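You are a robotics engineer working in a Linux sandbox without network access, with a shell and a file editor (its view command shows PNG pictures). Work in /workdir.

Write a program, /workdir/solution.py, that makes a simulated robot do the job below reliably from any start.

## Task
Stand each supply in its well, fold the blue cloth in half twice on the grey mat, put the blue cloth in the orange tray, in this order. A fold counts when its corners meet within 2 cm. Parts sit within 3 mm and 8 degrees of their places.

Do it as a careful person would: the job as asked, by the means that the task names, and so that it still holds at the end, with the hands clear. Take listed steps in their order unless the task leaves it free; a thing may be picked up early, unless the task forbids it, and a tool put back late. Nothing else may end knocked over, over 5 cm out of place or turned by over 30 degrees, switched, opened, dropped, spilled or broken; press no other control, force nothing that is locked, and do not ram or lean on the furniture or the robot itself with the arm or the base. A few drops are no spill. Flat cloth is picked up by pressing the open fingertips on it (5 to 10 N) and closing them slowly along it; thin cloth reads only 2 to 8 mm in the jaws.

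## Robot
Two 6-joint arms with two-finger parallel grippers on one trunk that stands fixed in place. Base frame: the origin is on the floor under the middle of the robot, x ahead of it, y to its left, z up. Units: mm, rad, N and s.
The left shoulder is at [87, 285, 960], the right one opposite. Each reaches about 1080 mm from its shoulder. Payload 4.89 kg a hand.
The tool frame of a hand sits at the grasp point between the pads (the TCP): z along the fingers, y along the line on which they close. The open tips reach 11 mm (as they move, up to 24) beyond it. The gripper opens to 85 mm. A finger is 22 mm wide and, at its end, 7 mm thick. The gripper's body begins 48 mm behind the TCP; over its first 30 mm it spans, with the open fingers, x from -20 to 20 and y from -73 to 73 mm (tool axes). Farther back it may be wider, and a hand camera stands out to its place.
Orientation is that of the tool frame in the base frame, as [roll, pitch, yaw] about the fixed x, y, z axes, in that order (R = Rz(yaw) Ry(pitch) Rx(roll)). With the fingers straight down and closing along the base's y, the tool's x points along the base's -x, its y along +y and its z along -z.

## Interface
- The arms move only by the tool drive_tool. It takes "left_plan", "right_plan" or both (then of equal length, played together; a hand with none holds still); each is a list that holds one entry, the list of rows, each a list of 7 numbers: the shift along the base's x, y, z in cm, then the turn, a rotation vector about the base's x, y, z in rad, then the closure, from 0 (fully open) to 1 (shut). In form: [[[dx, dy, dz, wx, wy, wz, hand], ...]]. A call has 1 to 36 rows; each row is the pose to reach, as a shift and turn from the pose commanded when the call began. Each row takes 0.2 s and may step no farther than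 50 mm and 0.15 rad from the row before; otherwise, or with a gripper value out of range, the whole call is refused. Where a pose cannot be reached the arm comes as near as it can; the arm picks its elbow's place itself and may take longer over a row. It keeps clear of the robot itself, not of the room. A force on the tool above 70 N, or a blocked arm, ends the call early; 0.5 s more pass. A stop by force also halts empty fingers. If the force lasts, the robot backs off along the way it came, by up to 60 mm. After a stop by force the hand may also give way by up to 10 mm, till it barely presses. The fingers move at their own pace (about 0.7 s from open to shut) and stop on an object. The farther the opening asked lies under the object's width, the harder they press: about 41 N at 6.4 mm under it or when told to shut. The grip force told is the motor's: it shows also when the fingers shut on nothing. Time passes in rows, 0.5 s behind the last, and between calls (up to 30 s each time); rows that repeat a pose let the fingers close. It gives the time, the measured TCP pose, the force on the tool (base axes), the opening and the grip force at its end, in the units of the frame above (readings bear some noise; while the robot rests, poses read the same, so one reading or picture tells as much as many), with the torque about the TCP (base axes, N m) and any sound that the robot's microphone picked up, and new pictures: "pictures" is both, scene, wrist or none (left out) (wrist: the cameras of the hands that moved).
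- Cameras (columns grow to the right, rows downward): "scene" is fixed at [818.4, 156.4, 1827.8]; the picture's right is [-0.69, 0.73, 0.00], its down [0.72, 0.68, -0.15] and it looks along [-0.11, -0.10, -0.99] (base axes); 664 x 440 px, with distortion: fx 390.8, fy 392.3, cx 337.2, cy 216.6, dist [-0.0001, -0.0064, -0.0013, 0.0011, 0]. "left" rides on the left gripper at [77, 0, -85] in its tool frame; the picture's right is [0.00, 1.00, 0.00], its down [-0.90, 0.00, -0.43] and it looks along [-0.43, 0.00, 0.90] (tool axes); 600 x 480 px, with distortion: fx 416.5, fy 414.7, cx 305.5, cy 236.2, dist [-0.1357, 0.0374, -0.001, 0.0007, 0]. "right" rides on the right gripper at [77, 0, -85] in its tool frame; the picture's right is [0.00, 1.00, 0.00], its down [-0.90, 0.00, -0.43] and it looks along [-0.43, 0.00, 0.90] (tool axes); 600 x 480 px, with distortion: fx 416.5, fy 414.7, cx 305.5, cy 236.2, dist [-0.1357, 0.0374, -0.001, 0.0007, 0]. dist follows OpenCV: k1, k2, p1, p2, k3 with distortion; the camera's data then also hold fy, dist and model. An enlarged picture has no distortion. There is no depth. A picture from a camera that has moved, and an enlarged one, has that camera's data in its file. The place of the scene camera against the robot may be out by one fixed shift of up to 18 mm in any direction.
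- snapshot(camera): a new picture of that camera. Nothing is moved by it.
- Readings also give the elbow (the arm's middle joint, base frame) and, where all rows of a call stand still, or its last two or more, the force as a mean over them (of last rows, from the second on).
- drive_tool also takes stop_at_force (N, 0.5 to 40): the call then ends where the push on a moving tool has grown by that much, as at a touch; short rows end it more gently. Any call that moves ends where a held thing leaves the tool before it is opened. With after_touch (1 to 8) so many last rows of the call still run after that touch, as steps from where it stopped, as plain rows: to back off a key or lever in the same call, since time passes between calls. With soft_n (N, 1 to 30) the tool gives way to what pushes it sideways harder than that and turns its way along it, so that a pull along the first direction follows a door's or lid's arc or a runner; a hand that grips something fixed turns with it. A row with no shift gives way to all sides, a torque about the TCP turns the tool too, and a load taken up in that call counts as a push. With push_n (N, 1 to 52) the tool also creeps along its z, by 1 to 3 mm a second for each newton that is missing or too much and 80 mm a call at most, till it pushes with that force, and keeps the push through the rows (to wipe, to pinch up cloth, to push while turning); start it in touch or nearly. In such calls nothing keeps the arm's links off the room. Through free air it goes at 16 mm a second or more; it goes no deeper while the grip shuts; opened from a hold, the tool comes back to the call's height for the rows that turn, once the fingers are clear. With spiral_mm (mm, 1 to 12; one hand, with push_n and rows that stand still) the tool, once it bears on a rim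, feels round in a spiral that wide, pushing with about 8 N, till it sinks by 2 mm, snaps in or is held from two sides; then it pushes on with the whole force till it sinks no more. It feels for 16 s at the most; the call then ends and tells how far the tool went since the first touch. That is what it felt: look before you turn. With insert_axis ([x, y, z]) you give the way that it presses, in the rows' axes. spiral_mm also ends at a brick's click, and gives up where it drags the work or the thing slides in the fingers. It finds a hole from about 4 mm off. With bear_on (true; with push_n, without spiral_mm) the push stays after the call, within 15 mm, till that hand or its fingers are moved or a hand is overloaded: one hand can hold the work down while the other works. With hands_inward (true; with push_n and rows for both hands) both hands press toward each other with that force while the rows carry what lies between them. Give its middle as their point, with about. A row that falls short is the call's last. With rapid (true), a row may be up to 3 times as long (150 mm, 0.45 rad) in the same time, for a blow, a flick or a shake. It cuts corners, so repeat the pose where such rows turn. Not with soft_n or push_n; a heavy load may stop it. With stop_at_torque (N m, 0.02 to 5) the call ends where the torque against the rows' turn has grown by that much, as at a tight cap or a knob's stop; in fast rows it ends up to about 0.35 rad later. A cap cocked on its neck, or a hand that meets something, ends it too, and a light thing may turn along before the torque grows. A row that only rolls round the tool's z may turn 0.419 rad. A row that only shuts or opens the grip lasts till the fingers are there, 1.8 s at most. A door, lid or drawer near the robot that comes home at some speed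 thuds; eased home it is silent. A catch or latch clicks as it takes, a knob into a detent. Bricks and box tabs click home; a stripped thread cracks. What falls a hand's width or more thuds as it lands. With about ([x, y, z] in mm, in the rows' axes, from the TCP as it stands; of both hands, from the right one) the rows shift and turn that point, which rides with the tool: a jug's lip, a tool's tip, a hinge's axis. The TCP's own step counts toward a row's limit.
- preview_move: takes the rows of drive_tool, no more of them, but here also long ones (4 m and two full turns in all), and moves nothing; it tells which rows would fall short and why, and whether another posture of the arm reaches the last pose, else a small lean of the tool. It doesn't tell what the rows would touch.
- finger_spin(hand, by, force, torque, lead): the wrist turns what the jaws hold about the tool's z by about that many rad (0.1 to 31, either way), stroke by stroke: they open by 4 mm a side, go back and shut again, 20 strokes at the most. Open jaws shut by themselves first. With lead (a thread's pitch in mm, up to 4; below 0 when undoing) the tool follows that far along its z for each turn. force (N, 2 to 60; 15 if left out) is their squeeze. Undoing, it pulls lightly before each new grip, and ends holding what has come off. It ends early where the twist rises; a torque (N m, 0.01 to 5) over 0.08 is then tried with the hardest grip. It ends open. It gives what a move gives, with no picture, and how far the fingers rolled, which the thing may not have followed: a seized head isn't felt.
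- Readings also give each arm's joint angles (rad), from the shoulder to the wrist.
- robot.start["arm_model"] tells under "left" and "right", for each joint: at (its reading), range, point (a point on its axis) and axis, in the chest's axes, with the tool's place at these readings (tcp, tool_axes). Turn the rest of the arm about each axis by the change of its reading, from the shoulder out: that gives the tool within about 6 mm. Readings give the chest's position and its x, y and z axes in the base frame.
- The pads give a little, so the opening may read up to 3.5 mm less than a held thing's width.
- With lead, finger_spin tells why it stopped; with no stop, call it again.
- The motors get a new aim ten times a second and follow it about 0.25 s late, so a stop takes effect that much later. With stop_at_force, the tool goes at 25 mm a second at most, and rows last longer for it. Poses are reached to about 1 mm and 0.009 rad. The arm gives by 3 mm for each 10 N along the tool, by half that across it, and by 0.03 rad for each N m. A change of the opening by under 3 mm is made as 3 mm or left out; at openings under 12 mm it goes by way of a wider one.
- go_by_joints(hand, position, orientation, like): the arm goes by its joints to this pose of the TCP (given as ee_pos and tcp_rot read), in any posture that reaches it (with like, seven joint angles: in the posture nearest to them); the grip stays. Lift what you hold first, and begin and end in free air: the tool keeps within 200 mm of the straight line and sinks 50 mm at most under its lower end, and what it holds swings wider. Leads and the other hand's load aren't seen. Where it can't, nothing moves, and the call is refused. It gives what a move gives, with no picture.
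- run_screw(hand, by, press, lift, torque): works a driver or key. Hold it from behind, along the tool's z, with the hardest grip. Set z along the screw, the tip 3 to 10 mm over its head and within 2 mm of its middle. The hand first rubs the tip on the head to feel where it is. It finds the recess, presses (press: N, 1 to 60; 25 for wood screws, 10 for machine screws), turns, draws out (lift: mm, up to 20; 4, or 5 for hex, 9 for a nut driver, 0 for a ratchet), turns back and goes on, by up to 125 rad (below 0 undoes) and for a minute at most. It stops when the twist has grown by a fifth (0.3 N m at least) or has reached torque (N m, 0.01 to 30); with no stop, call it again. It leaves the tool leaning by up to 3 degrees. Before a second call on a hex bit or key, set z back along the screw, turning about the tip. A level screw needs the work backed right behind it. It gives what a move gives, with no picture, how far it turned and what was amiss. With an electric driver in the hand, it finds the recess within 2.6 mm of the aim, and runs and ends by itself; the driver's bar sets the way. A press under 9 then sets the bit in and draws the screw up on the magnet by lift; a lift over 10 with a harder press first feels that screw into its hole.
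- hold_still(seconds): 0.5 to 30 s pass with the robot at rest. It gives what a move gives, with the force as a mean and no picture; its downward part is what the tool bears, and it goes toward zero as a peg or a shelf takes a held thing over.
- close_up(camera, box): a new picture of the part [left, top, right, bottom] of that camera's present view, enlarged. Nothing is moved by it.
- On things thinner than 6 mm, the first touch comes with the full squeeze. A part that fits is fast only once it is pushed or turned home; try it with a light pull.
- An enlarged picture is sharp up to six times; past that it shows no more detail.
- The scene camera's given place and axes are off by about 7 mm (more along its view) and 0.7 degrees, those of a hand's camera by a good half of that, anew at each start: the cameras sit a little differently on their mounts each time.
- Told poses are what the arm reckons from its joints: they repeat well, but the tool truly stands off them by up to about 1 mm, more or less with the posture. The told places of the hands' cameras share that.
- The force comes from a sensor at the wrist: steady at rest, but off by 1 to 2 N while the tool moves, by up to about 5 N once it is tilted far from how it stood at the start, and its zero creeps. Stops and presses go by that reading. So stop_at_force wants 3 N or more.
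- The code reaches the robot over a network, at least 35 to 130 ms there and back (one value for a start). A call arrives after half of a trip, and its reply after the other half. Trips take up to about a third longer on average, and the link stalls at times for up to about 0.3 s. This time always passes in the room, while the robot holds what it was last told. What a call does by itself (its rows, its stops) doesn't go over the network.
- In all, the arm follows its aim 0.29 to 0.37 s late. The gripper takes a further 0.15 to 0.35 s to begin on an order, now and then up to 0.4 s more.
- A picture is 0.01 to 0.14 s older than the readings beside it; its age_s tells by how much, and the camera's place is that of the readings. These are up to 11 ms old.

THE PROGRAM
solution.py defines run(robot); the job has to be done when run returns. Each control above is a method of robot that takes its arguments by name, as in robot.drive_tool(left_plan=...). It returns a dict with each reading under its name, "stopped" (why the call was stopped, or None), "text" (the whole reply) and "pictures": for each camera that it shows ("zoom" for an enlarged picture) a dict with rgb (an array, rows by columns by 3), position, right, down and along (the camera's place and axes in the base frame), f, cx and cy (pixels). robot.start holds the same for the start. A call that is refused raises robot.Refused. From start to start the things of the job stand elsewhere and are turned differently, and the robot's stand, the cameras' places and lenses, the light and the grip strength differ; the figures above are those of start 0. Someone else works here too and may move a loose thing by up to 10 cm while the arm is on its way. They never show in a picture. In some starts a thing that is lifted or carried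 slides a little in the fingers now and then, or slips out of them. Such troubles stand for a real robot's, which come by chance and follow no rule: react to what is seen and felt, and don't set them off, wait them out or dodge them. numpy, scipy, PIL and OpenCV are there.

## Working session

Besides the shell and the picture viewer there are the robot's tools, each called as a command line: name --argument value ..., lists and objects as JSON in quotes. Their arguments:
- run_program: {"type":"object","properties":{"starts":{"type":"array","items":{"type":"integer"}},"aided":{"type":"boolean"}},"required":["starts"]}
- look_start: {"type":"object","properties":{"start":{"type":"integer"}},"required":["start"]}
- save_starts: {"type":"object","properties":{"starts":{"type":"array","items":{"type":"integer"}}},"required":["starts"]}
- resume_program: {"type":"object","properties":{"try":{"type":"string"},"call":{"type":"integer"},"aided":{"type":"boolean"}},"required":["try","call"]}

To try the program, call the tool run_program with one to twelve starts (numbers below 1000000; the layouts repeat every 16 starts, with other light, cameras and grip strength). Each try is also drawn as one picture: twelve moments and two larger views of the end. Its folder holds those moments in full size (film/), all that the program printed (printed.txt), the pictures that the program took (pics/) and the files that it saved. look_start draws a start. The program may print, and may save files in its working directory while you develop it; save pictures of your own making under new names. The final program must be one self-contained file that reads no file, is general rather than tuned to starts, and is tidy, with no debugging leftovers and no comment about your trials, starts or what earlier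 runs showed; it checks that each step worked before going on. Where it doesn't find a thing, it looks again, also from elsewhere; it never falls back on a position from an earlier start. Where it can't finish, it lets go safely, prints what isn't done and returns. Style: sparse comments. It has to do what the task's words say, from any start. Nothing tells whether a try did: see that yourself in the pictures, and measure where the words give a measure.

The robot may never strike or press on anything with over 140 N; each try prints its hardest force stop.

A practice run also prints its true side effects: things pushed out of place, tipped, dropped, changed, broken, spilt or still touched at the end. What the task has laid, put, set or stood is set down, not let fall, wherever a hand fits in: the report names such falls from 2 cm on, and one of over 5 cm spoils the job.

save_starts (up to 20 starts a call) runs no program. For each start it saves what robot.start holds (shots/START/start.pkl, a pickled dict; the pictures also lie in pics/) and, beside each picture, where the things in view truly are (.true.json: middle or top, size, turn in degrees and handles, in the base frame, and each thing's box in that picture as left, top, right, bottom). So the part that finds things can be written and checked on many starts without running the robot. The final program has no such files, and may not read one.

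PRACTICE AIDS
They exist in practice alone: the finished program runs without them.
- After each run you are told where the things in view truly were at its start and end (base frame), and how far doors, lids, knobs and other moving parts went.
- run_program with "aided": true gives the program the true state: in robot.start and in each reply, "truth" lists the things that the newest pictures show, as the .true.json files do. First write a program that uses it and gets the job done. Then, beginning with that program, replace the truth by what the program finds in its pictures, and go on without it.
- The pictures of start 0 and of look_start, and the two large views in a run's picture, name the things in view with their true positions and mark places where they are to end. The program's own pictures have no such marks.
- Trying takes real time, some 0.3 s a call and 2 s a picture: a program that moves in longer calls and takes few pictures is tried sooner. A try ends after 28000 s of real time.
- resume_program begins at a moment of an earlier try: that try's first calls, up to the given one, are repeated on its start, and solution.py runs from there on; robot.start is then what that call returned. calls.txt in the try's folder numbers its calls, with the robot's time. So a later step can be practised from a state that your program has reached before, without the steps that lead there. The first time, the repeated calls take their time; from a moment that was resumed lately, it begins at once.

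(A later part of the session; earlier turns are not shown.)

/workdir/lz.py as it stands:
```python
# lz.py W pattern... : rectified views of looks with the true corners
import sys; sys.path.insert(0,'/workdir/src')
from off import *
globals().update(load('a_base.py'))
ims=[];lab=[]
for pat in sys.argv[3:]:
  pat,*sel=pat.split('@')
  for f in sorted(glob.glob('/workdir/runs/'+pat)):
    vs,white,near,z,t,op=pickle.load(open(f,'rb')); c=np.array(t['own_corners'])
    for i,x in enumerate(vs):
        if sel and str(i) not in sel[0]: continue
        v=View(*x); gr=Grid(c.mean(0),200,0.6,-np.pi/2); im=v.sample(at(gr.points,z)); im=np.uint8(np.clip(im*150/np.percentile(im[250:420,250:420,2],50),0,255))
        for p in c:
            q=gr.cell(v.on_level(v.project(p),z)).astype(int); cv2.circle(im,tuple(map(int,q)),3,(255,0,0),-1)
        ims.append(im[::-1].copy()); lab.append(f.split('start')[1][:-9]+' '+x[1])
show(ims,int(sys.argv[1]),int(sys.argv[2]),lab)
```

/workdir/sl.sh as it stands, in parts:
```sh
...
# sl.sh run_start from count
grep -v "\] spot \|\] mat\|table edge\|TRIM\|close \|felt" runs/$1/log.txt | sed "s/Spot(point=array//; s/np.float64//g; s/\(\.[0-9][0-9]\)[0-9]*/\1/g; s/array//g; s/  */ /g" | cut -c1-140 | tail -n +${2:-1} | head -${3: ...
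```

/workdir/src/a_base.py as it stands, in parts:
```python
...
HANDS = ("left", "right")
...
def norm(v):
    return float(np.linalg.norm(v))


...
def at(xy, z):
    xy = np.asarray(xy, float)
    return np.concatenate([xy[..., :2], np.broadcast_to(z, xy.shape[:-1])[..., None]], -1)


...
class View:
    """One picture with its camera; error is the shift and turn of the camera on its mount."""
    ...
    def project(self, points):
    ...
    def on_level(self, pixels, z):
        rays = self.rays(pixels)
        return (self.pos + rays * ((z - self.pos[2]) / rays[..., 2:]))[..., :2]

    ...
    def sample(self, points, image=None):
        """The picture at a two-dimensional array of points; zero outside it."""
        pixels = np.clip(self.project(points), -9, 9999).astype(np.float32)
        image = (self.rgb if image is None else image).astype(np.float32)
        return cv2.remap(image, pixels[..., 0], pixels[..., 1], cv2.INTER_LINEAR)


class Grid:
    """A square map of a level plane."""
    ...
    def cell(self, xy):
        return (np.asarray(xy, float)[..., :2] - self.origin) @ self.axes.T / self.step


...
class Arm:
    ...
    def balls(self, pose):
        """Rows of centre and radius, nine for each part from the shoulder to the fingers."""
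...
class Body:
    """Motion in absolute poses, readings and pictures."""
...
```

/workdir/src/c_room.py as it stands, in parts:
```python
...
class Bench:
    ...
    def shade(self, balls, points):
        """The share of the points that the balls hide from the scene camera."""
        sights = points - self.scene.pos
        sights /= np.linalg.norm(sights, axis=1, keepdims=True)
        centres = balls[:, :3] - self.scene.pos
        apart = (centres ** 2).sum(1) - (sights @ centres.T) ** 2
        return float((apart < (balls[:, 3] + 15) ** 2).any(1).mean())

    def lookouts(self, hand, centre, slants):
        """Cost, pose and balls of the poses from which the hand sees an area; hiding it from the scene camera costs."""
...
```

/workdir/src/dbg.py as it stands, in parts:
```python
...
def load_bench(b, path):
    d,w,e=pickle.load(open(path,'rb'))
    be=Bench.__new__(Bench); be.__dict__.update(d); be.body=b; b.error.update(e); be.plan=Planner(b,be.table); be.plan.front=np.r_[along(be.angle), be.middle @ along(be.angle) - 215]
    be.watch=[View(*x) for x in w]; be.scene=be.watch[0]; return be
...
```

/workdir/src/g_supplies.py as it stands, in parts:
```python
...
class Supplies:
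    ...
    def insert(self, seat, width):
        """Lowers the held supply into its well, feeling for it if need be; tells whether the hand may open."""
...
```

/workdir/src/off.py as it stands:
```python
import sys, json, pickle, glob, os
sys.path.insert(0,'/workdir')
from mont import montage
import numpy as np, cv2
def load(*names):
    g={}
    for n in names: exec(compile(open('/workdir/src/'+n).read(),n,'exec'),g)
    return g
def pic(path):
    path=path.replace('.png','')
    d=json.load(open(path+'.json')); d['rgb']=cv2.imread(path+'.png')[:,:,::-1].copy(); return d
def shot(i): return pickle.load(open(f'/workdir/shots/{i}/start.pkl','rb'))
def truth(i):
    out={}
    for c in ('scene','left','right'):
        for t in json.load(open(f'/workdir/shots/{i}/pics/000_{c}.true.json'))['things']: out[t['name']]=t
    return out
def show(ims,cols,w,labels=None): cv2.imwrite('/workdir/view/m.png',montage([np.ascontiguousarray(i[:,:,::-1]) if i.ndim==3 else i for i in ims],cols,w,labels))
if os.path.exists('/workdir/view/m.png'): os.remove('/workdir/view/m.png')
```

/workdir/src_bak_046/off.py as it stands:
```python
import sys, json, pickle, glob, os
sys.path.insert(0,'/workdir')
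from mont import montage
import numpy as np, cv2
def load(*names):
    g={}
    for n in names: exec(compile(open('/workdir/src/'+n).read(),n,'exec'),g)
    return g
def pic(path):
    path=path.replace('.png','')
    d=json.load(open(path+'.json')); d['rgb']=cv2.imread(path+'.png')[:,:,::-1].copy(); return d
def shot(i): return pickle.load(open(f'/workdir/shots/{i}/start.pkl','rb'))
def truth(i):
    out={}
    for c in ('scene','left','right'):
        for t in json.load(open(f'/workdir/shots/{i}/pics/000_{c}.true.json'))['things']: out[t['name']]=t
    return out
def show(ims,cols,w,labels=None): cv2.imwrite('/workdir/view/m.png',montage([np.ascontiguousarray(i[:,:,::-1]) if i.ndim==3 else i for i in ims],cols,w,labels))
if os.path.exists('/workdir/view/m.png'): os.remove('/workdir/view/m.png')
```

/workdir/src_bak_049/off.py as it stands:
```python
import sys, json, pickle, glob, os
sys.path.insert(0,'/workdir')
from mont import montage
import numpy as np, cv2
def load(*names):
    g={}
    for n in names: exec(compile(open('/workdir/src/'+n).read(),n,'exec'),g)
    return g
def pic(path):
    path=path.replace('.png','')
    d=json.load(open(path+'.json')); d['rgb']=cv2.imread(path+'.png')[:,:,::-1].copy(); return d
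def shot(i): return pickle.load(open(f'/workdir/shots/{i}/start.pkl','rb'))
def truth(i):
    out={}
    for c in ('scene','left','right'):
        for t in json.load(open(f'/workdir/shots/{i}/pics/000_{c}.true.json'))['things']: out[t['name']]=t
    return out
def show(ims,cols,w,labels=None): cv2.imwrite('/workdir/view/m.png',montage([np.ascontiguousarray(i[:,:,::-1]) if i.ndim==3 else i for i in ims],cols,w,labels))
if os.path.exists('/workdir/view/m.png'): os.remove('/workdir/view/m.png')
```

View /workdir/runs/049_start148/pics/249_zoom.png

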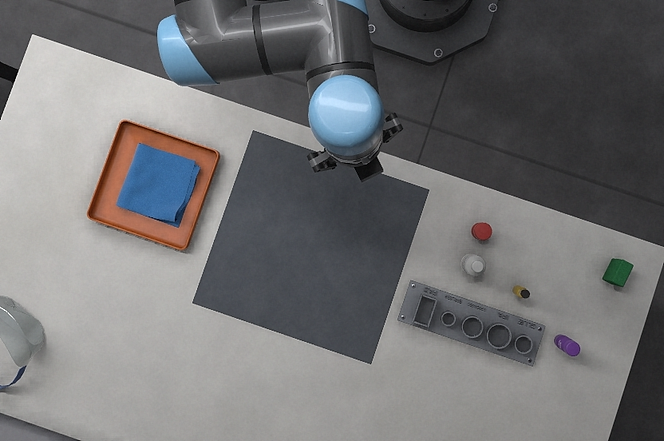

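View /workdir/view/m.png

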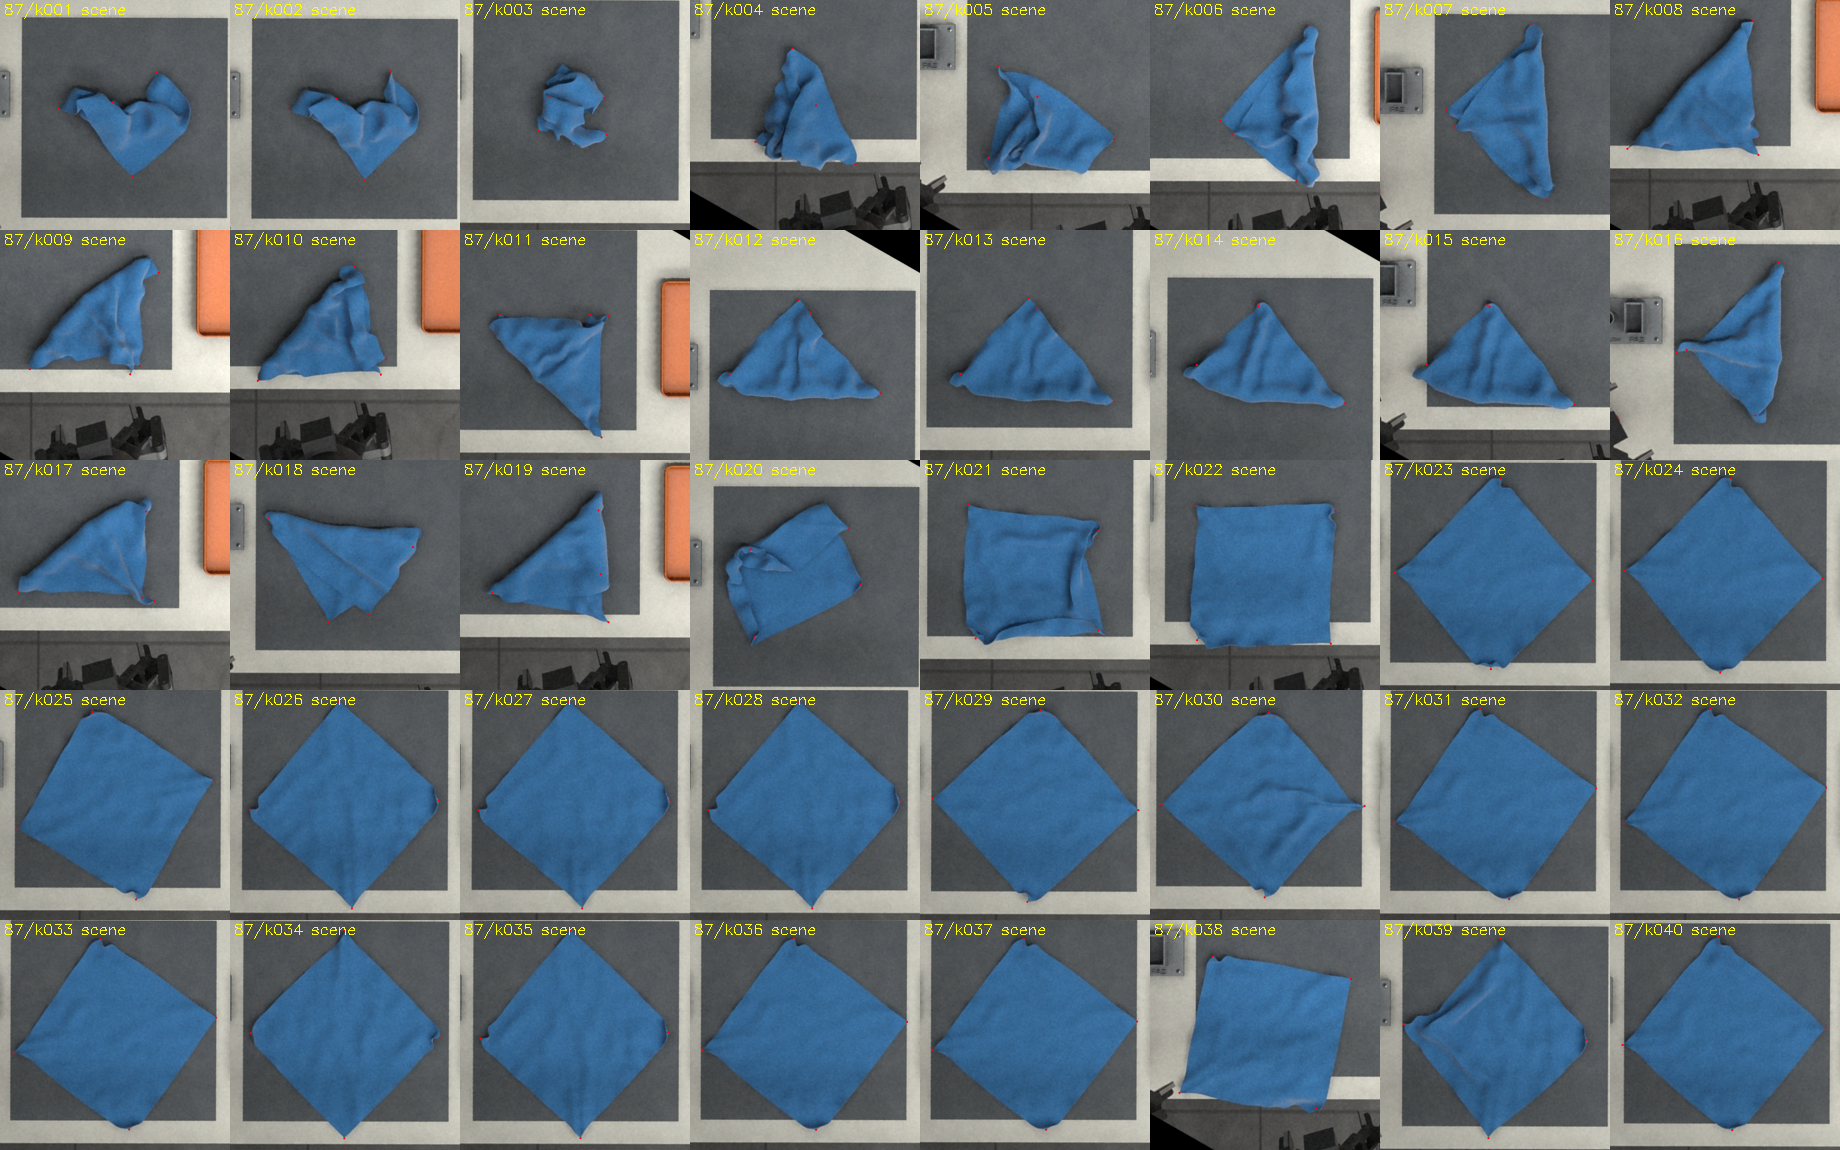

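```bash
cd /workdir && python3 lz.py 8 230 '049_start164/k*look*@0' && echo ok
```

```text
ok
```

View /workdir/view/m.png

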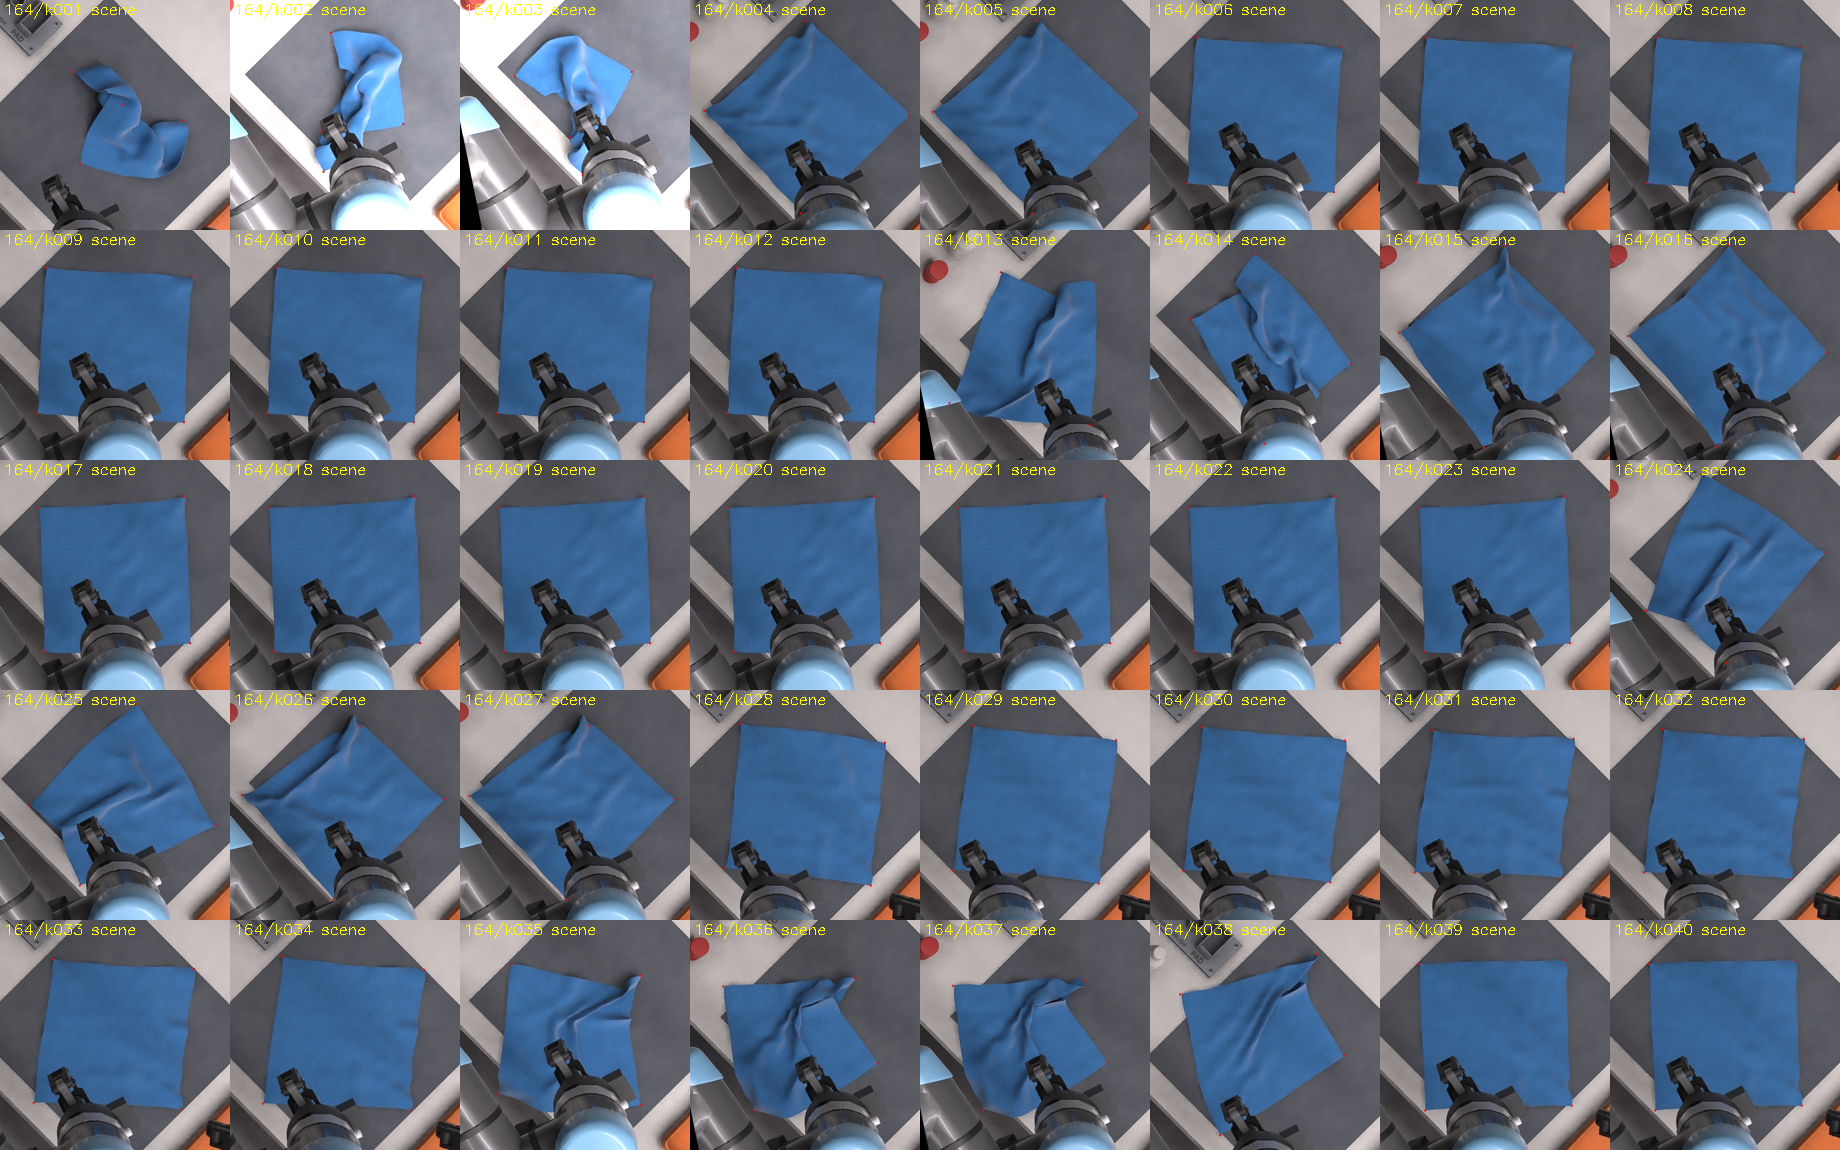

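```bash
cd /workdir && cat > kz.py <<'EOF'
# kz.py : zoom on each true corner
import sys; sys.path.insert(0,'/workdir/src')
from off import *
globals().update(load('a_base.py'))
ims=[];lab=[]
for pat in sys.argv[4:]:
  for f in sorted(glob.glob('/workdir/runs/'+pat)):
    vs,white,near,z,t,op=pickle.load(open(f,'rb')); c=np.array(t['own_corners'])
    for k in map(int,sys.argv[3]):
      for i,x in enumerate(vs):
        v=View(*x); gr=Grid(c[k],45,0.25,-np.pi/2); im=v.sample(at(gr.points,z)); im=np.uint8(np.clip(im*190/np.percentile(im[...,2],80),0,255))
        q=gr.cell(v.on_level(v.project(c[k]),z)).astype(int); cv2.circle(im,tuple(map(int,q)),3,(255,0,0),-1)
        ims.append(im[::-1].copy()); lab.append(f.split('start')[1][:-9]+f' c{k} z{c[k][2]:.0f}')
show(ims,int(sys.argv[1]),int(sys.argv[2]),lab)
EOF
python3 kz.py 6 280 13 '049_start87/k02[2-4]*look*' '049_start87/k040*look*'; grep -h "MOVE\|lifted\|SEEN" runs/049_start87/log.txt | sed -E 's/\(.[0-9 |.-]+., [0-9.]+, [0-9.]+\)//; s/[LR]\([^)]*\) F\([^)]*\)//g' | cut -c1-75 | awk '{printf "%s ", $0} /lifted/{print ""}' | sed -E 's/\[array.*\] lifted/ lifted/' | cut -c1-200 | head -22
```

```text
[67] SEEN k1 [ 882. -113.] [185. 164.] 0.29 881 14 744|892 -81 743|944 -158 [70] MOVE 1.8 (250.0, 250.0)  lifted:  w0.8  w2.9 stopped in row 2 (left hand): the held thing 
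[154] SEEN k2 [ 881. -111.] [185. 159.] 0.26 882 15 745|900 -70 743|947 -16 [157] MOVE 0.81 (250.0, 250.0)  lifted:  w4.8  w1.9  
[420] SEEN k3 [ 855. -104.] [129. 115.] 0.15 805 -155 743|813 -38 755|871 - [421] MOVE 1.22 (250.0, 250.0)  lifted:  w7.2  w7.9  
[676] SEEN k4 [ 737. -108.] [186. 172.] 0.31 751 -105 750|686 1 741|850 -65 [677] MOVE 0.39 (250.0, 250.0)  lifted:  w2.9  w3.1  
[849] SEEN k5 [758. -71.] [208. 177.] 0.38 820 -45 748|713 40 743|872 21 76 [851] MOVE 2.55 (250.0, 250.0)  lifted:  w3.6  w8.4  
[1023] SEEN k6 [ 782. -202.] [228. 195.] 0.4 757 -55 743|653 -187 749|736 - [1023] MOVE 1.21 (250.0, 250.0)  lifted:  w2.9  w2.9  
[1170] SEEN k7 [865. -98.] [233. 224.] 0.45 874 57 743|717 -118 743|843 42  [1172] MOVE 2.64 (250.0, 250.0)  lifted:  w4.0  w1.9  
[1355] SEEN k8 [ 796. -120.] [225. 213.] 0.39 676 -224 746|908 -214 747|706 [1357] MOVE 0.2 (250.0, 250.0)  lifted:  w5.2  w10.8  
[1523] SEEN k9 [ 792. -148.] [218. 184.] 0.33 683 -207 743|860 -257 743|698 [1527] MOVE 0.69 (250.0, 250.0)  lifted:  w4.3  w2.9  
[1741] SEEN k10 [ 728. -178.] [247. 161.] 0.34 677 -252 743|865 -206 743|70 [1743] MOVE 0.51 (250.0, 250.0)  lifted:  w2.4  w6.0  
[1908] SEEN k11 [ 795. -122.] [201. 199.] 0.33 890 -232 743|892 -42 747|892 [1909] MOVE 0.7 (250.0, 250.0)  lifted:  w3.6  w3.6  
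[2056] SEEN k12 [882. -72.] [209. 194.] 0.37 1000 -98 743|894 41 749|1023 - [2096] SEEN k13 [ 768. -100.] [225. 195.] 0.4 900 -114 743|785 18 749|916 - [2097] MOVE 1.26 (250.0, 250.0)  lifted:  w4.0  
[2213] SEEN k14 [857. -97.] [226. 184.] 0.38 989 -81 746|888 26 745|992 -84 [2266] SEEN k15 [731. -44.] [228. 187.] 0.4 866 -31 744|765 78 744|869 -30  [2267] MOVE 0.33 (250.0, 250.0)  lifted:  w2.9  
[2437] SEEN k16 [862. -80.] [225. 193.] 0.36 856 55 745|742 -64 743|852 69  [2441] MOVE 0.21 (250.0, 250.0)  lifted:  w3.6  w4.0  
[2580] SEEN k17 [ 801. -120.] [221. 173.] 0.36 709 -215 743|859 -222 744|70 [2582] MOVE 0.31 (250.0, 250.0)  lifted:  w4.0  w2.4  
[2757] SEEN k18 [831. -67.] [269. 176.] 0.44 741 -49 745|871 -196 745|756 - [2758] MOVE 1.45 (250.0, 250.0)  lifted:  w2.9  w4.8  
[2914] SEEN k19 [ 808. -140.] [214. 205.] 0.36 678 -225 745|872 -208 745|76 [2915] MOVE 0.06 (130.0, 310.0)  lifted:  w2.9  
[3047] SEEN k20 [892. -60.] [240. 172.] 0.56 965 -159 752|929 8 775|780 2 7 [3049] MOVE 1.32 (250.0, 250.0)  lifted:  w2.9  w1.9  
[3227] SEEN k21 [ 806. -104.] [239. 235.] 0.75 920 7 744|691 -9 761|707 -21 [3275] SEEN k22 [773. -92.] [255. 247.] 0.91 894 25 744|662 20 755|653 -211 [3344] SEEN k23 [ 841. -102.] [259. 251.] 0.96 8
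[3681] SEEN k30 [ 837. -108.] [252. 248.] 0.92 831 -285 744|993 -118 749|83 [3767] SEEN k31 [ 840. -105.] [256. 254.] 1.0 809 72 744|678 -129 748|870 - [3802] SEEN k32 [ 840. -105.] [255. 254.] 1.0 80
[4208] SEEN k39 [847. -88.] [248. 247.] 0.9 671 -72 744|842 -243 749|1019 - [4270] SEEN k40 [843. -97.] [255. 253.] 1.0 828 80 744|681 -111 750|858 -27 
```

View /workdir/view/m.png

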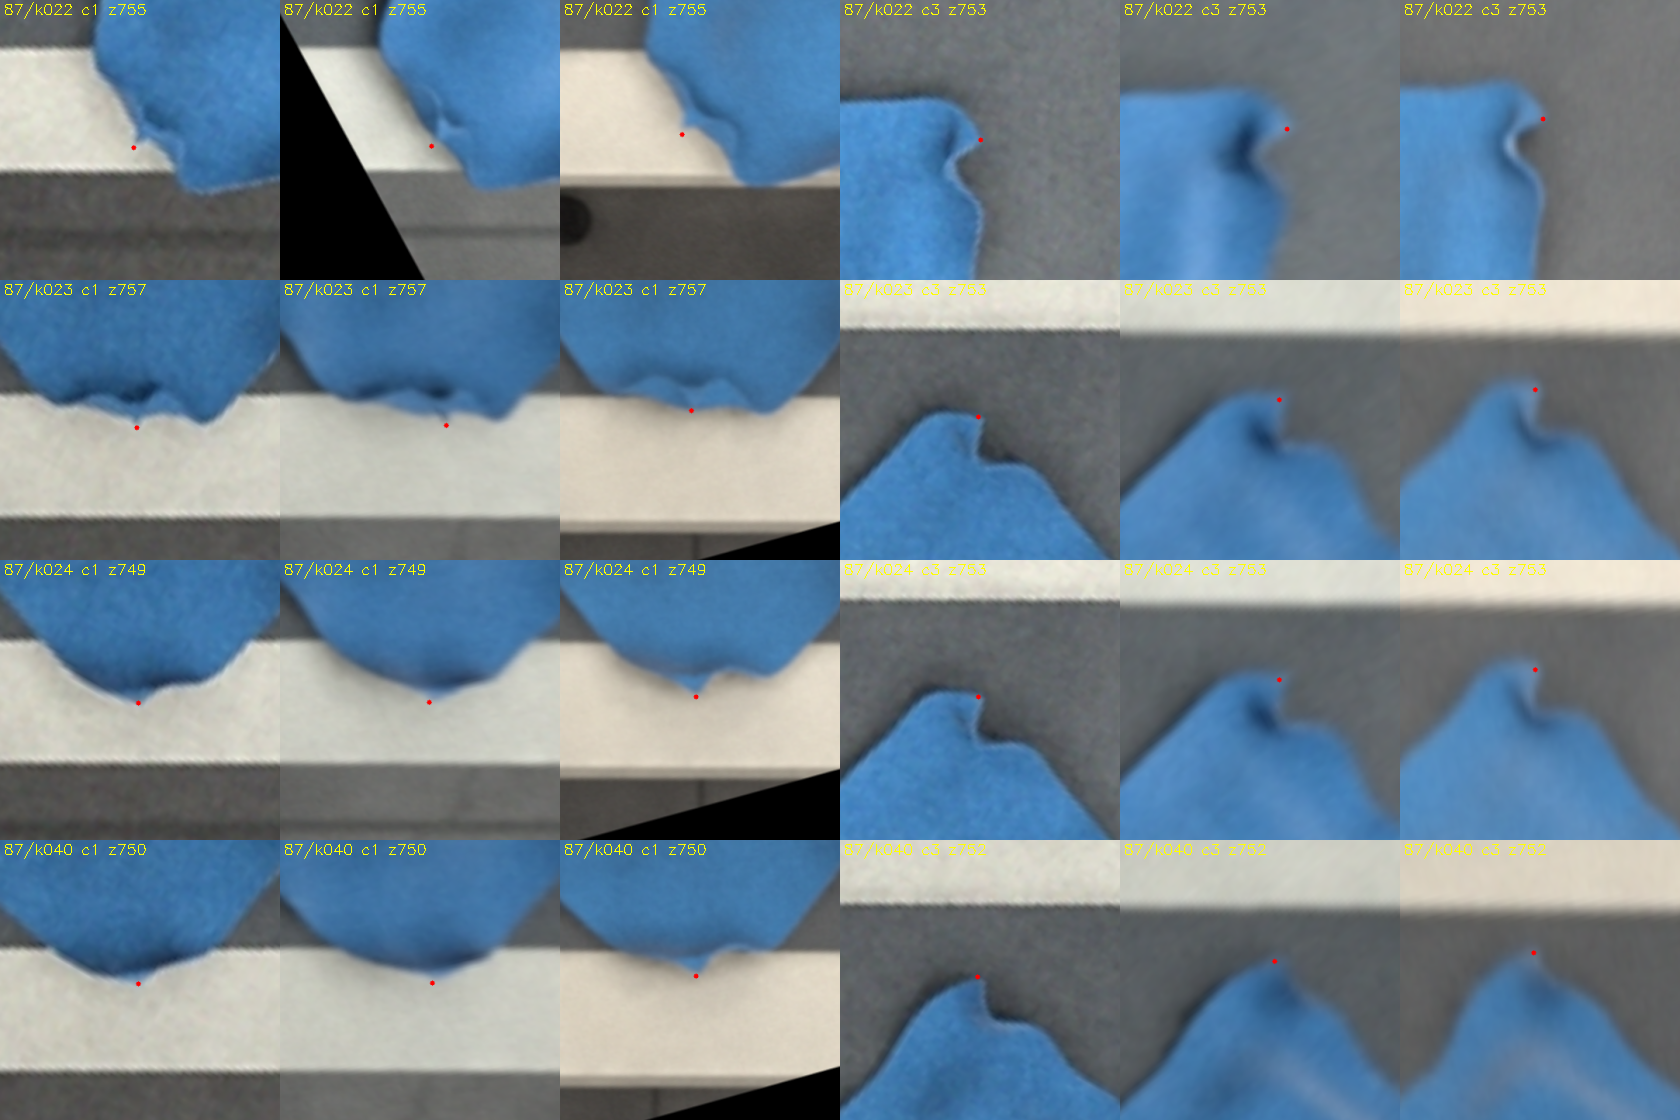

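```bash
cd /workdir && python3 - <<'EOF'
import glob,re
rows=[]
for r in sorted(glob.glob('runs/04[0-9]_start*')):
    try: L=open(r+'/log.txt').read().split('\n')
    except: continue
    seq=[];share=None
    for l in L:
        w=l.split()
        if len(w)<3: continue
        if w[1]=='SEEN':
            m=re.search(r'\] \[[^\]]*\] ([0-9.]+)',l.split('SEEN')[1]); 
            if not m: continue
            share=float(m[1])
            if seq and seq[-1]!='|' and seq[-1][3] is None: seq[-1][3]=share
        elif w[1]=='MOVE': seq.append(['S' if '(250' in l else 'D' if '(130' in l else 'T',float(w[2]),share,None,''])
        elif w[1]=='lifted:' and seq and seq[-1]!='|': seq[-1][4]='/'.join(re.findall(r' w([0-9.]+)',l))
        elif w[1]=='flat' and seq and seq[-1]!='|': seq.append('|')
    if len([s for s in seq if s!='|'])>2 and 'start87' not in r: print(r[5:], ' '.join(s if s=='|' else f'{s[0]}{s[1]:.1f}({s[4]})>{s[3]}' for s in seq)[:420])
    k=0
    for i,s in enumerate(seq):
        if s=='|': k=0; continue
        rows.append((s[0],s[1],k,i+1<len(seq) and seq[i+1]=='|', seq[i-1][0] if k else '-', s[2])); k+=1
import numpy as np
for name,f in dict(k0=lambda r:r[2]==0,k1=lambda r:r[2]==1 and r[4]=='S',k2=lambda r:r[2]==2 and r[4]=='S',k3=lambda r:r[2]>2 and r[4]=='S',afterD=lambda r:r[4]=='D').items():
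    for lo,hi in((0,.5),(.5,1.5),(1.5,3),(3,99)):
        x=[r[3] for r in rows if r[0]=='S' and f(r) and lo<=r[1]<hi]; print(name,lo,sum(x),'/',len(x),end=';  ')
    print()
for lo,hi in((0,.35),(.35,.5),(.5,.65),(.65,2)):
    x=[r[3] for r in rows if r[0]=='S' and r[4]=='S' and lo<=r[5]<hi]; print('afterS share',lo,sum(x),'/',len(x))
EOF
```

```text
043_start13 S3.0(2.9/2.9)>0.72 S1.1(2.3/2.1)>0.45 S2.8(3.6/2.9)>0.38 D0.1(2.9)>0.33 S1.4(2.9/2.9)>0.92 |
043_start36 S3.8(2.4/3.3)>0.37 D0.3(2.4)>0.46 D0.1(2.1)>0.54 D0.2(2.4)>0.49 D0.5(2.4)>0.51 D0.6(2.4)>0.46 S1.8(3.9/3.6)>0.38 S0.8(3.6/4.5)>0.39 S0.1(4.5/4.8)>0.42 D0.2(2.4)>0.52 S4.6(2.7/2.7)>0.53 D0.2(3.3)>0.46
043_start4 S3.1(3.2/2.8)>0.4 D0.2(2.8)>0.49 S1.2(3.2/3.2)>0.68 D0.2(2.8)>0.37 D0.2(3.2)>0.33 S1.6(2.0/9.6)>0.47 D0.3(2.8)>0.33 S2.3(2.8/2.8)>0.44 D0.2(3.2)>0.42 S1.1(2.8/3.6)>0.58 S2.0(2.8/2.4)>0.85
044_start0 S1.5(1.9/4.3)>0.46 S1.4(2.5/1.6)>0.9 | S3.8(0.0/2.8)>0.49 S4.2(2.5/3.1)>0.44 S2.2(4.0/2.8)>0.45 S2.6(1.9/1.9)>0.38 S0.5(2.8/4.0)>0.39 S0.6(4.3/3.1)>0.56 S1.4(2.5/2.5)>0.8 |
044_start10 S2.4(2.0/2.9)>0.9 | S4.1(4.3/3.2)>0.22 S0.7(3.2/2.3)>0.23 S1.7(8.8/4.3)>0.2 S0.5(2.3/6.5)>0.19 S0.6(4.9/5.6)>0.3 S2.6(2.9/3.6)>0.31 S0.7(2.9/3.6)>0.27 S0.8(3.2/2.9)>0.56 S3.5(2.9/2.3)>0.88 | S4.1(3.2/2.3)>0.41 S3.0(2.3/3.6)>0.35 S0.9(2.9/4.0)>0.38 S2.7(2.0/2.3)>0.4 S0.4(9.2/1.6)>0.33 S1.3(10.8/2.9)>0.27 S0.5(3.6/2.3)>0.28 S0.3(3.6/3.6)>0.5 S2.2(2.3/2.3)>0.93 |
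044_start11 S2.1(1.1/2.8)>0.38 S2.6(2.5/2.8)>0.72 S3.8(2.8/3.6)>0.91 | S0.9(2.5/0.0)>0.44 S0.3(5.9/1.7)>0.71 S0.9(2.0/2.8)>0.65 S2.1(2.5/2.5)>0.64 S0.6(0.0/2.8)>0.61 S3.3(8.4/3.9)>0.52 S2.9(2.8/2.8)>0.85 |
044_start13 S3.2(2.3/3.1)>0.9 | S1.7(3.6/3.9)>0.21 S3.0(4.4/2.3)>0.29 S1.6(3.9/3.6)>0.48 S3.4(2.9/2.9)>0.85 | S2.0(3.1/3.6)>0.3 S1.6(3.1/3.1)>0.34 S1.2(3.1/3.9)>0.35 S4.2(2.9/2.9)>0.48 S1.7(2.9/0.0)>0.55 S1.1(0.0/2.9)>0.52 S0.3(2.9/3.1)>0.78 |
044_start14 S2.8(2.4/2.9)>0.56 S1.9(6.0/4.3)>0.57 S4.0(2.4/4.1)>0.91 | S2.2(4.3/3.1)>0.37 S1.9(2.9/4.3)>0.37 S0.6(3.1/1.9)>0.45 S1.1(2.4/3.1)>0.4 S2.1(3.1/2.4)>0.4 D0.1(3.1)>0.35 S1.0(2.9/3.1)>0.34 D0.1(3.1)>0.3 S0.4(2.4/3.6)>0.32 S0.4(7.2/3.1)>0.45 S0.8(12.0/4.1)>0.52 S0.6(12.0/2.9)>0.42 D0.1(2.4)>0.3 S0.4(1.9/6.0)>0.83 S2.3(2.4/3.1)>0.81 S2.5(1.7/2.9)>0.9
044_start16 S2.0(2.3/4.2)>0.37 S3.2(2.7/1.9)>0.93 | S3.0(3.0/3.0)>0.3 S0.6(2.3/0.0)>0.31 S0.2(2.3/3.4)>0.33 S0.3(2.7/4.9)>0.37 S0.1(1.5/3.0)>0.82 |
044_start18 S4.2(2.4/2.9)>0.75 S2.9(3.1/3.1)>0.85 | S3.9(2.4/2.9)>0.5 S3.3(1.9/3.6)>0.52 S0.9(2.9/3.6)>0.49 S0.4(3.6/2.4)>0.49 S0.7(3.1/2.9)>0.46 S1.1(3.1/3.1)>0.71 S1.0(4.3/2.9)>0.56 D0.0(3.6)>0.27 D0.1(4.3)>0.39 S1.0(4.1/2.4)>0.26 S0.4(4.8/3.6)>0.53 S0.3(4.3/4.1)>0.57 S0.7(2.4/8.9)>0.6 S2.2(4.1/3.1)>0.6 S0.9(4.1/2.4)>0.6 S1.9(2.9/1.9)>0.62 S1.0(2.9/4.8)>0.51 S0.5(2.4/4.3)>0.7 S0.9(3.1/3.6)>0.78
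044_start20 S1.8(5.9/2.3)>0.71 S1.9(3.6/0.0)>0.72 S2.6(3.6/2.0)>0.71 S0.8(0.0/0.0)>0.72 D0.1(2.3)>0.3 S0.8(2.6/2.3)>0.7 S2.6(2.3/2.0)>0.74 S2.1(2.3/5.0)>0.74 S0.5(2.6/3.6)>0.65 S1.9(5.9/5.0)>0.6 S0.7(6.3/4.0)>0.56 S1.7(3.6/3.6)>0.57 S1.0(4.3/0.0)>0.61 S0.8(6.3/2.0)>0.64 S4.1(2.6/2.6)>0.8
044_start3 S2.5(2.2/3.2)>0.9 | S4.8(2.5/1.4)>0.39 S2.5(4.3/2.2)>0.4 S0.9(3.2/3.6)>0.31 S2.3(4.3/4.0)>0.31 S1.8(3.2/3.6)>0.38 S3.5(0.0/2.9)>0.38 S1.2(0.0/3.2)>0.37 S0.7(3.2/2.5)>0.36 S0.9(4.0/4.0)>0.34 S3.2(2.5/2.9)>0.49 S4.3(2.9/2.5)>0.87 | S2.6(3.2/3.6)>0.26 S1.4(4.3/3.2)>0.24 S1.2(6.1/2.9)>0.23 S0.8(3.2/3.2)>0.4 S3.0(4.3/2.9)>0.35 D0.1(4.0)>0.23 S0.4(3.2/3.2)>0.29 S0.2(2.5/3.2)>0.23 S1.1(3.2/3.2)>0.23 S2.8(3.6/3.6)>0.57 S0.3(
044_start4 S4.7(2.8/2.0)>0.9 | S3.9(4.0/0.0)>0.25 S3.8(3.6/2.8)>0.34 S1.6(3.6/3.2)>0.59 S3.0(2.8/2.8)>0.89 |
044_start5 S3.2(2.3/2.7)>0.96 | S2.1(4.8/2.3)>0.38 S0.9(2.7/4.4)>0.36 S0.7(3.6/4.4)>0.3 S0.1(2.3/2.7)>0.32 S2.3(3.1/4.0)>0.26 S1.6(2.3/2.7)>0.45 S1.8(3.1/3.1)>0.43 S2.6(2.3/10.7)>0.81 | D0.1(2.7)>0.36 S3.1(2.3/3.1)>0.8 S3.2(2.7/1.3)>0.93 S3.6(2.7/2.1)>0.83 S2.6(2.7/2.3)>0.81 S4.5(2.3/2.3)>0.92
044_start9 S4.4(2.4/2.8)>0.7 S2.9(3.2/2.0)>0.83 | S4.0(2.0/2.4)>0.52 S3.9(2.0/3.2)>0.48 S1.5(0.0/3.2)>0.49 S3.4(2.4/1.2)>0.49 S0.4(2.4/1.6)>0.38 S0.4(2.4/3.6)>0.35 S1.8(4.8/1.6)>0.45 S1.3(3.6/2.8)>0.45 D0.1(2.4)>0.39 S1.1(2.0/7.6)>0.47 S1.8(3.6/2.4)>0.57 S0.7(3.6/2.4)>0.54 S2.1(2.4/2.8)>0.5 S2.5(4.4/2.8)>0.49 S3.3(4.4/2.8)>0.61 S0.4(3.6/3.6)>0.61 S1.1(2.4/2.0)>0.42 S0.7(2.8/2.0)>0.58 S3.1(3.2/2.4)>0.66 S1.0(4.8/3.2)>0.64 S1.4(4
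045_start62 S2.8(2.5/2.9)>0.72 S3.2(2.9/0.0)>0.7 S3.2(4.0/2.5)>0.69 S5.0(2.5/2.9)>0.88 |
045_start64 S1.3(2.1/3.7)>0.44 S2.0(2.3/0.0)>0.44 S1.1(3.7/0.7)>0.44 S2.3(2.3/0.0)>0.43 S1.2(8.5/1.6)>0.91 |
045_start65 S3.5(0.0/3.2)>0.22 S0.4(5.2/5.6)>0.55 S3.5(0.4/3.6)>0.52 S0.4(6.8/2.9)>0.7 S1.3(2.9/2.3)>0.76 S2.6(2.9/8.8)>0.92 |
046_start100 S5.0(2.9/1.9)>0.39 S1.0(3.2/11.2)>0.52 S0.5(9.9/1.9)>0.36 D0.1(9.6)>0.37 S1.9(2.6/3.8)>0.52
046_start71 S2.2(0.3/3.2)>0.26 S0.5(8.7/3.2)>0.5 S1.6(3.5/0.0)>0.52 S0.9(2.9/6.7)>0.71 |
046_start80 S1.7(2.3/3.9)>0.76 S3.5(2.0/3.1)>0.77 S3.8(2.7/3.5)>0.75 S1.4(10.9/3.1)>0.71
046_start81 S3.6(1.5/2.9)>0.68 S3.4(7.6/2.9)>0.64 S2.2(2.9/0.0)>0.64 S3.9(2.5/2.9)>0.76 |
048_start148 S4.4(2.3/0.0)>0.38 S4.7(2.3/2.9)>0.92 | S4.5(3.9/2.9)>0.35 S2.2(3.6/8.8)>0.49 S3.6(10.4/2.3)>0.68 S2.2(3.1/2.1)>0.92 |
048_start78 S2.3(2.3/2.7)>0.68 S3.1(1.7/2.3)>0.41 S1.6(3.6/2.1)>0.53 S1.2(2.7/3.1)>0.74 |
049_start164 S5.0(2.5/2.5)>0.86 S2.4(2.9/2.5)>0.84 S5.3(2.5/2.5)>0.79 S0.6(2.5/0.0)>0.65 |
049_start196 S5.0(2.9/2.9)>0.37 S3.9(2.9/2.0)>0.49 S0.9(4.0/2.0)>0.62 S3.0(2.9/2.4)>0.87 |
049_start88 S3.6(2.4/2.7)>0.23 S0.7(1.9/2.4)>0.55 S5.7(3.5/2.4)>0.93 |
k0 0 0 / 0;  k0 0.5 0 / 4;  k0 1.5 14 / 33;  k0 3 15 / 44;  
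k1 0 0 / 3;  k1 0.5 5 / 13;  k1 1.5 5 / 15;  k1 3 8 / 18;  
k2 0 0 / 1;  k2 0.5 0 / 12;  k2 1.5 0 / 10;  k2 3 3 / 9;  
k3 0 2 / 27;  k3 0.5 5 / 51;  k3 1.5 6 / 42;  k3 3 7 / 18;  
afterD 0 0 / 3;  afterD 0.5 1 / 8;  afterD 1.5 0 / 4;  afterD 3 0 / 2;  
afterS share 0 3 / 43
afterS share 0.35 11 / 73
afterS share 0.5 13 / 50
afterS share 0.65 14 / 53
```

```bash
cd /workdir && cat src/off.py ed.py; ls shots; cat > /tmp/p.py <<'EOF'
import sys; sys.path.insert(0,'/workdir/src')
from off import *
globals().update(load('a_base.py','b_plan.py','c_room.py','d_see.py','dbg.py'))
class R: pass
for n in (164,148,100):
    r=R(); r.start=pickle.load(open('/workdir/shots/4/start.pkl','rb'))
    b=Body(r); be=load_bench(b,f'/workdir/runs/049_start{n}/bench.pkl')
    print(n,be.scene.pos, be.posts)
    be.plan.front=np.zeros(3)
    A=at(Grid(be.middle, 210, 35.0, be.angle).points.reshape(-1, 2), be.z)
    for h in HANDS:
        L=sorted(be.lookouts(h,be.middle,(0.5,0.62,0.75,0.85)),key=lambda x:x[0])
        print(h,len(L),[(round(c,2),round(be.shade(bl,A),2),p[3].round(2),round(norm(p[4:]),2)) for c,p,bl in L[:6]], 'chosen',be.shade(b.arm[h].balls(be.posts[h]),A))
EOF
python3 /tmp/p.py | sed 's/np.float64//g'
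```

```text
import sys, json, pickle, glob, os
sys.path.insert(0,'/workdir')
from mont import montage
import numpy as np, cv2
def load(*names):
    g={}
    for n in names: exec(compile(open('/workdir/src/'+n).read(),n,'exec'),g)
    return g
def pic(path):
    path=path.replace('.png','')
    d=json.load(open(path+'.json')); d['rgb']=cv2.imread(path+'.png')[:,:,::-1].copy(); return d
def shot(i): return pickle.load(open(f'/workdir/shots/{i}/start.pkl','rb'))
def truth(i):
    out={}
    for c in ('scene','left','right'):
        for t in json.load(open(f'/workdir/shots/{i}/pics/000_{c}.true.json'))['things']: out[t['name']]=t
    return out
def show(ims,cols,w,labels=None): cv2.imwrite('/workdir/view/m.png',montage([np.ascontiguousarray(i[:,:,::-1]) if i.ndim==3 else i for i in ims],cols,w,labels))
if os.path.exists('/workdir/view/m.png'): os.remove('/workdir/view/m.png')
def sub(f,a,b,n=1):
    s=open('/workdir/src/'+f).read(); assert a in s,(f,a); open('/workdir/src/'+f,'w').write(s.replace(a,b,n))
def span(f,a,b,new):
    s=open('/workdir/src/'+f).read(); i=s.index(a); j=s.index(b,i+1) if b else len(s); open('/workdir/src/'+f,'w').write(s[:i]+new+s[j:])
0
1
10
11
12
13
14
15
2
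3
4
5
6
7
8
9
164 [ 478.881   43.505 2077.004] {'left': array([ 450.39 , -397.348, 1030.685,   -1.001,    0.219,   -0.341]), 'right': array([ 427.231, -581.477, 1076.209,   -0.009,    0.155,   -0.001])}
left 10 [((3.94), 0.05, (-0.59), 0.5), ((4.72), 0.09, (-0.79), 0.5), ((5.23), 0.11, (-0.99), 0.5), ((5.65), 0.13, (-1.19), 0.5), ((7.2), 0.18, (-1.39), 0.5), ((7.24), 0.18, (-1.59), 0.5)] chosen 0.21893491124260356
right 44 [((1.0), 0.0, (0.01), 0.15), ((1.04), 0.0, (0.21), 0.15), ((1.16), 0.0, (0.41), 0.15), ((1.24), 0.0, (0.01), 0.27), ((1.28), 0.0, (0.21), 0.27), ((1.36), 0.0, (0.61), 0.15)] chosen 0.0
148 [ 617.293 -428.792 2013.403] {'left': array([ 451.193, -381.728, 1030.685,   -0.992,    0.221,   -0.339]), 'right': array([ 406.492, -640.25 , 1056.805,    0.422,    0.251,    0.113])}
left 10 [((1.66), 0.0, (-0.99), 0.4), ((1.72), 0.01, (-1.19), 0.4), ((1.74), 0.0, (-1.19), 0.5), ((1.86), 0.0, (-0.99), 0.5), ((1.86), 0.0, (-0.79), 0.4), ((1.88), 0.01, (-1.39), 0.5)] chosen 0.0
right 44 [((1.4), 0.0, (0.41), 0.27), ((1.46), 0.01, (0.21), 0.28), ((1.54), 0.0, (0.21), 0.4), ((1.6), 0.0, (0.61), 0.27), ((1.66), 0.0, (0.41), 0.4), ((1.68), 0.01, (0.01), 0.4)] chosen 0.0
100 [ 638.262 -600.75  1991.521] {'left': array([ 530.161, -375.963, 1030.685,   -1.408,    0.066,   -0.4  ]), 'right': array([ 348.846, -630.658, 1030.685,    0.17 ,    0.399,    0.069])}
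left 10 [((1.5), 0.0, (-1.39), 0.4), ((1.54), 0.0, (-1.19), 0.4), ((1.66), 0.0, (-0.99), 0.4), ((1.7), 0.0, (-1.39), 0.5), ((1.74), 0.0, (-1.19), 0.5), ((1.86), 0.0, (-0.99), 0.5)] chosen 0.0
right 44 [((1.54), 0.0, (-0.2), 0.4), ((1.54), 0.0, (0.2), 0.4), ((1.58), 0.01, (-0.4), 0.27), ((1.6), 0.0, (-0.6), 0.27), ((1.6), 0.0, (0.6), 0.27), ((1.66), 0.0, (-0.4), 0.41)] chosen 0.0
```

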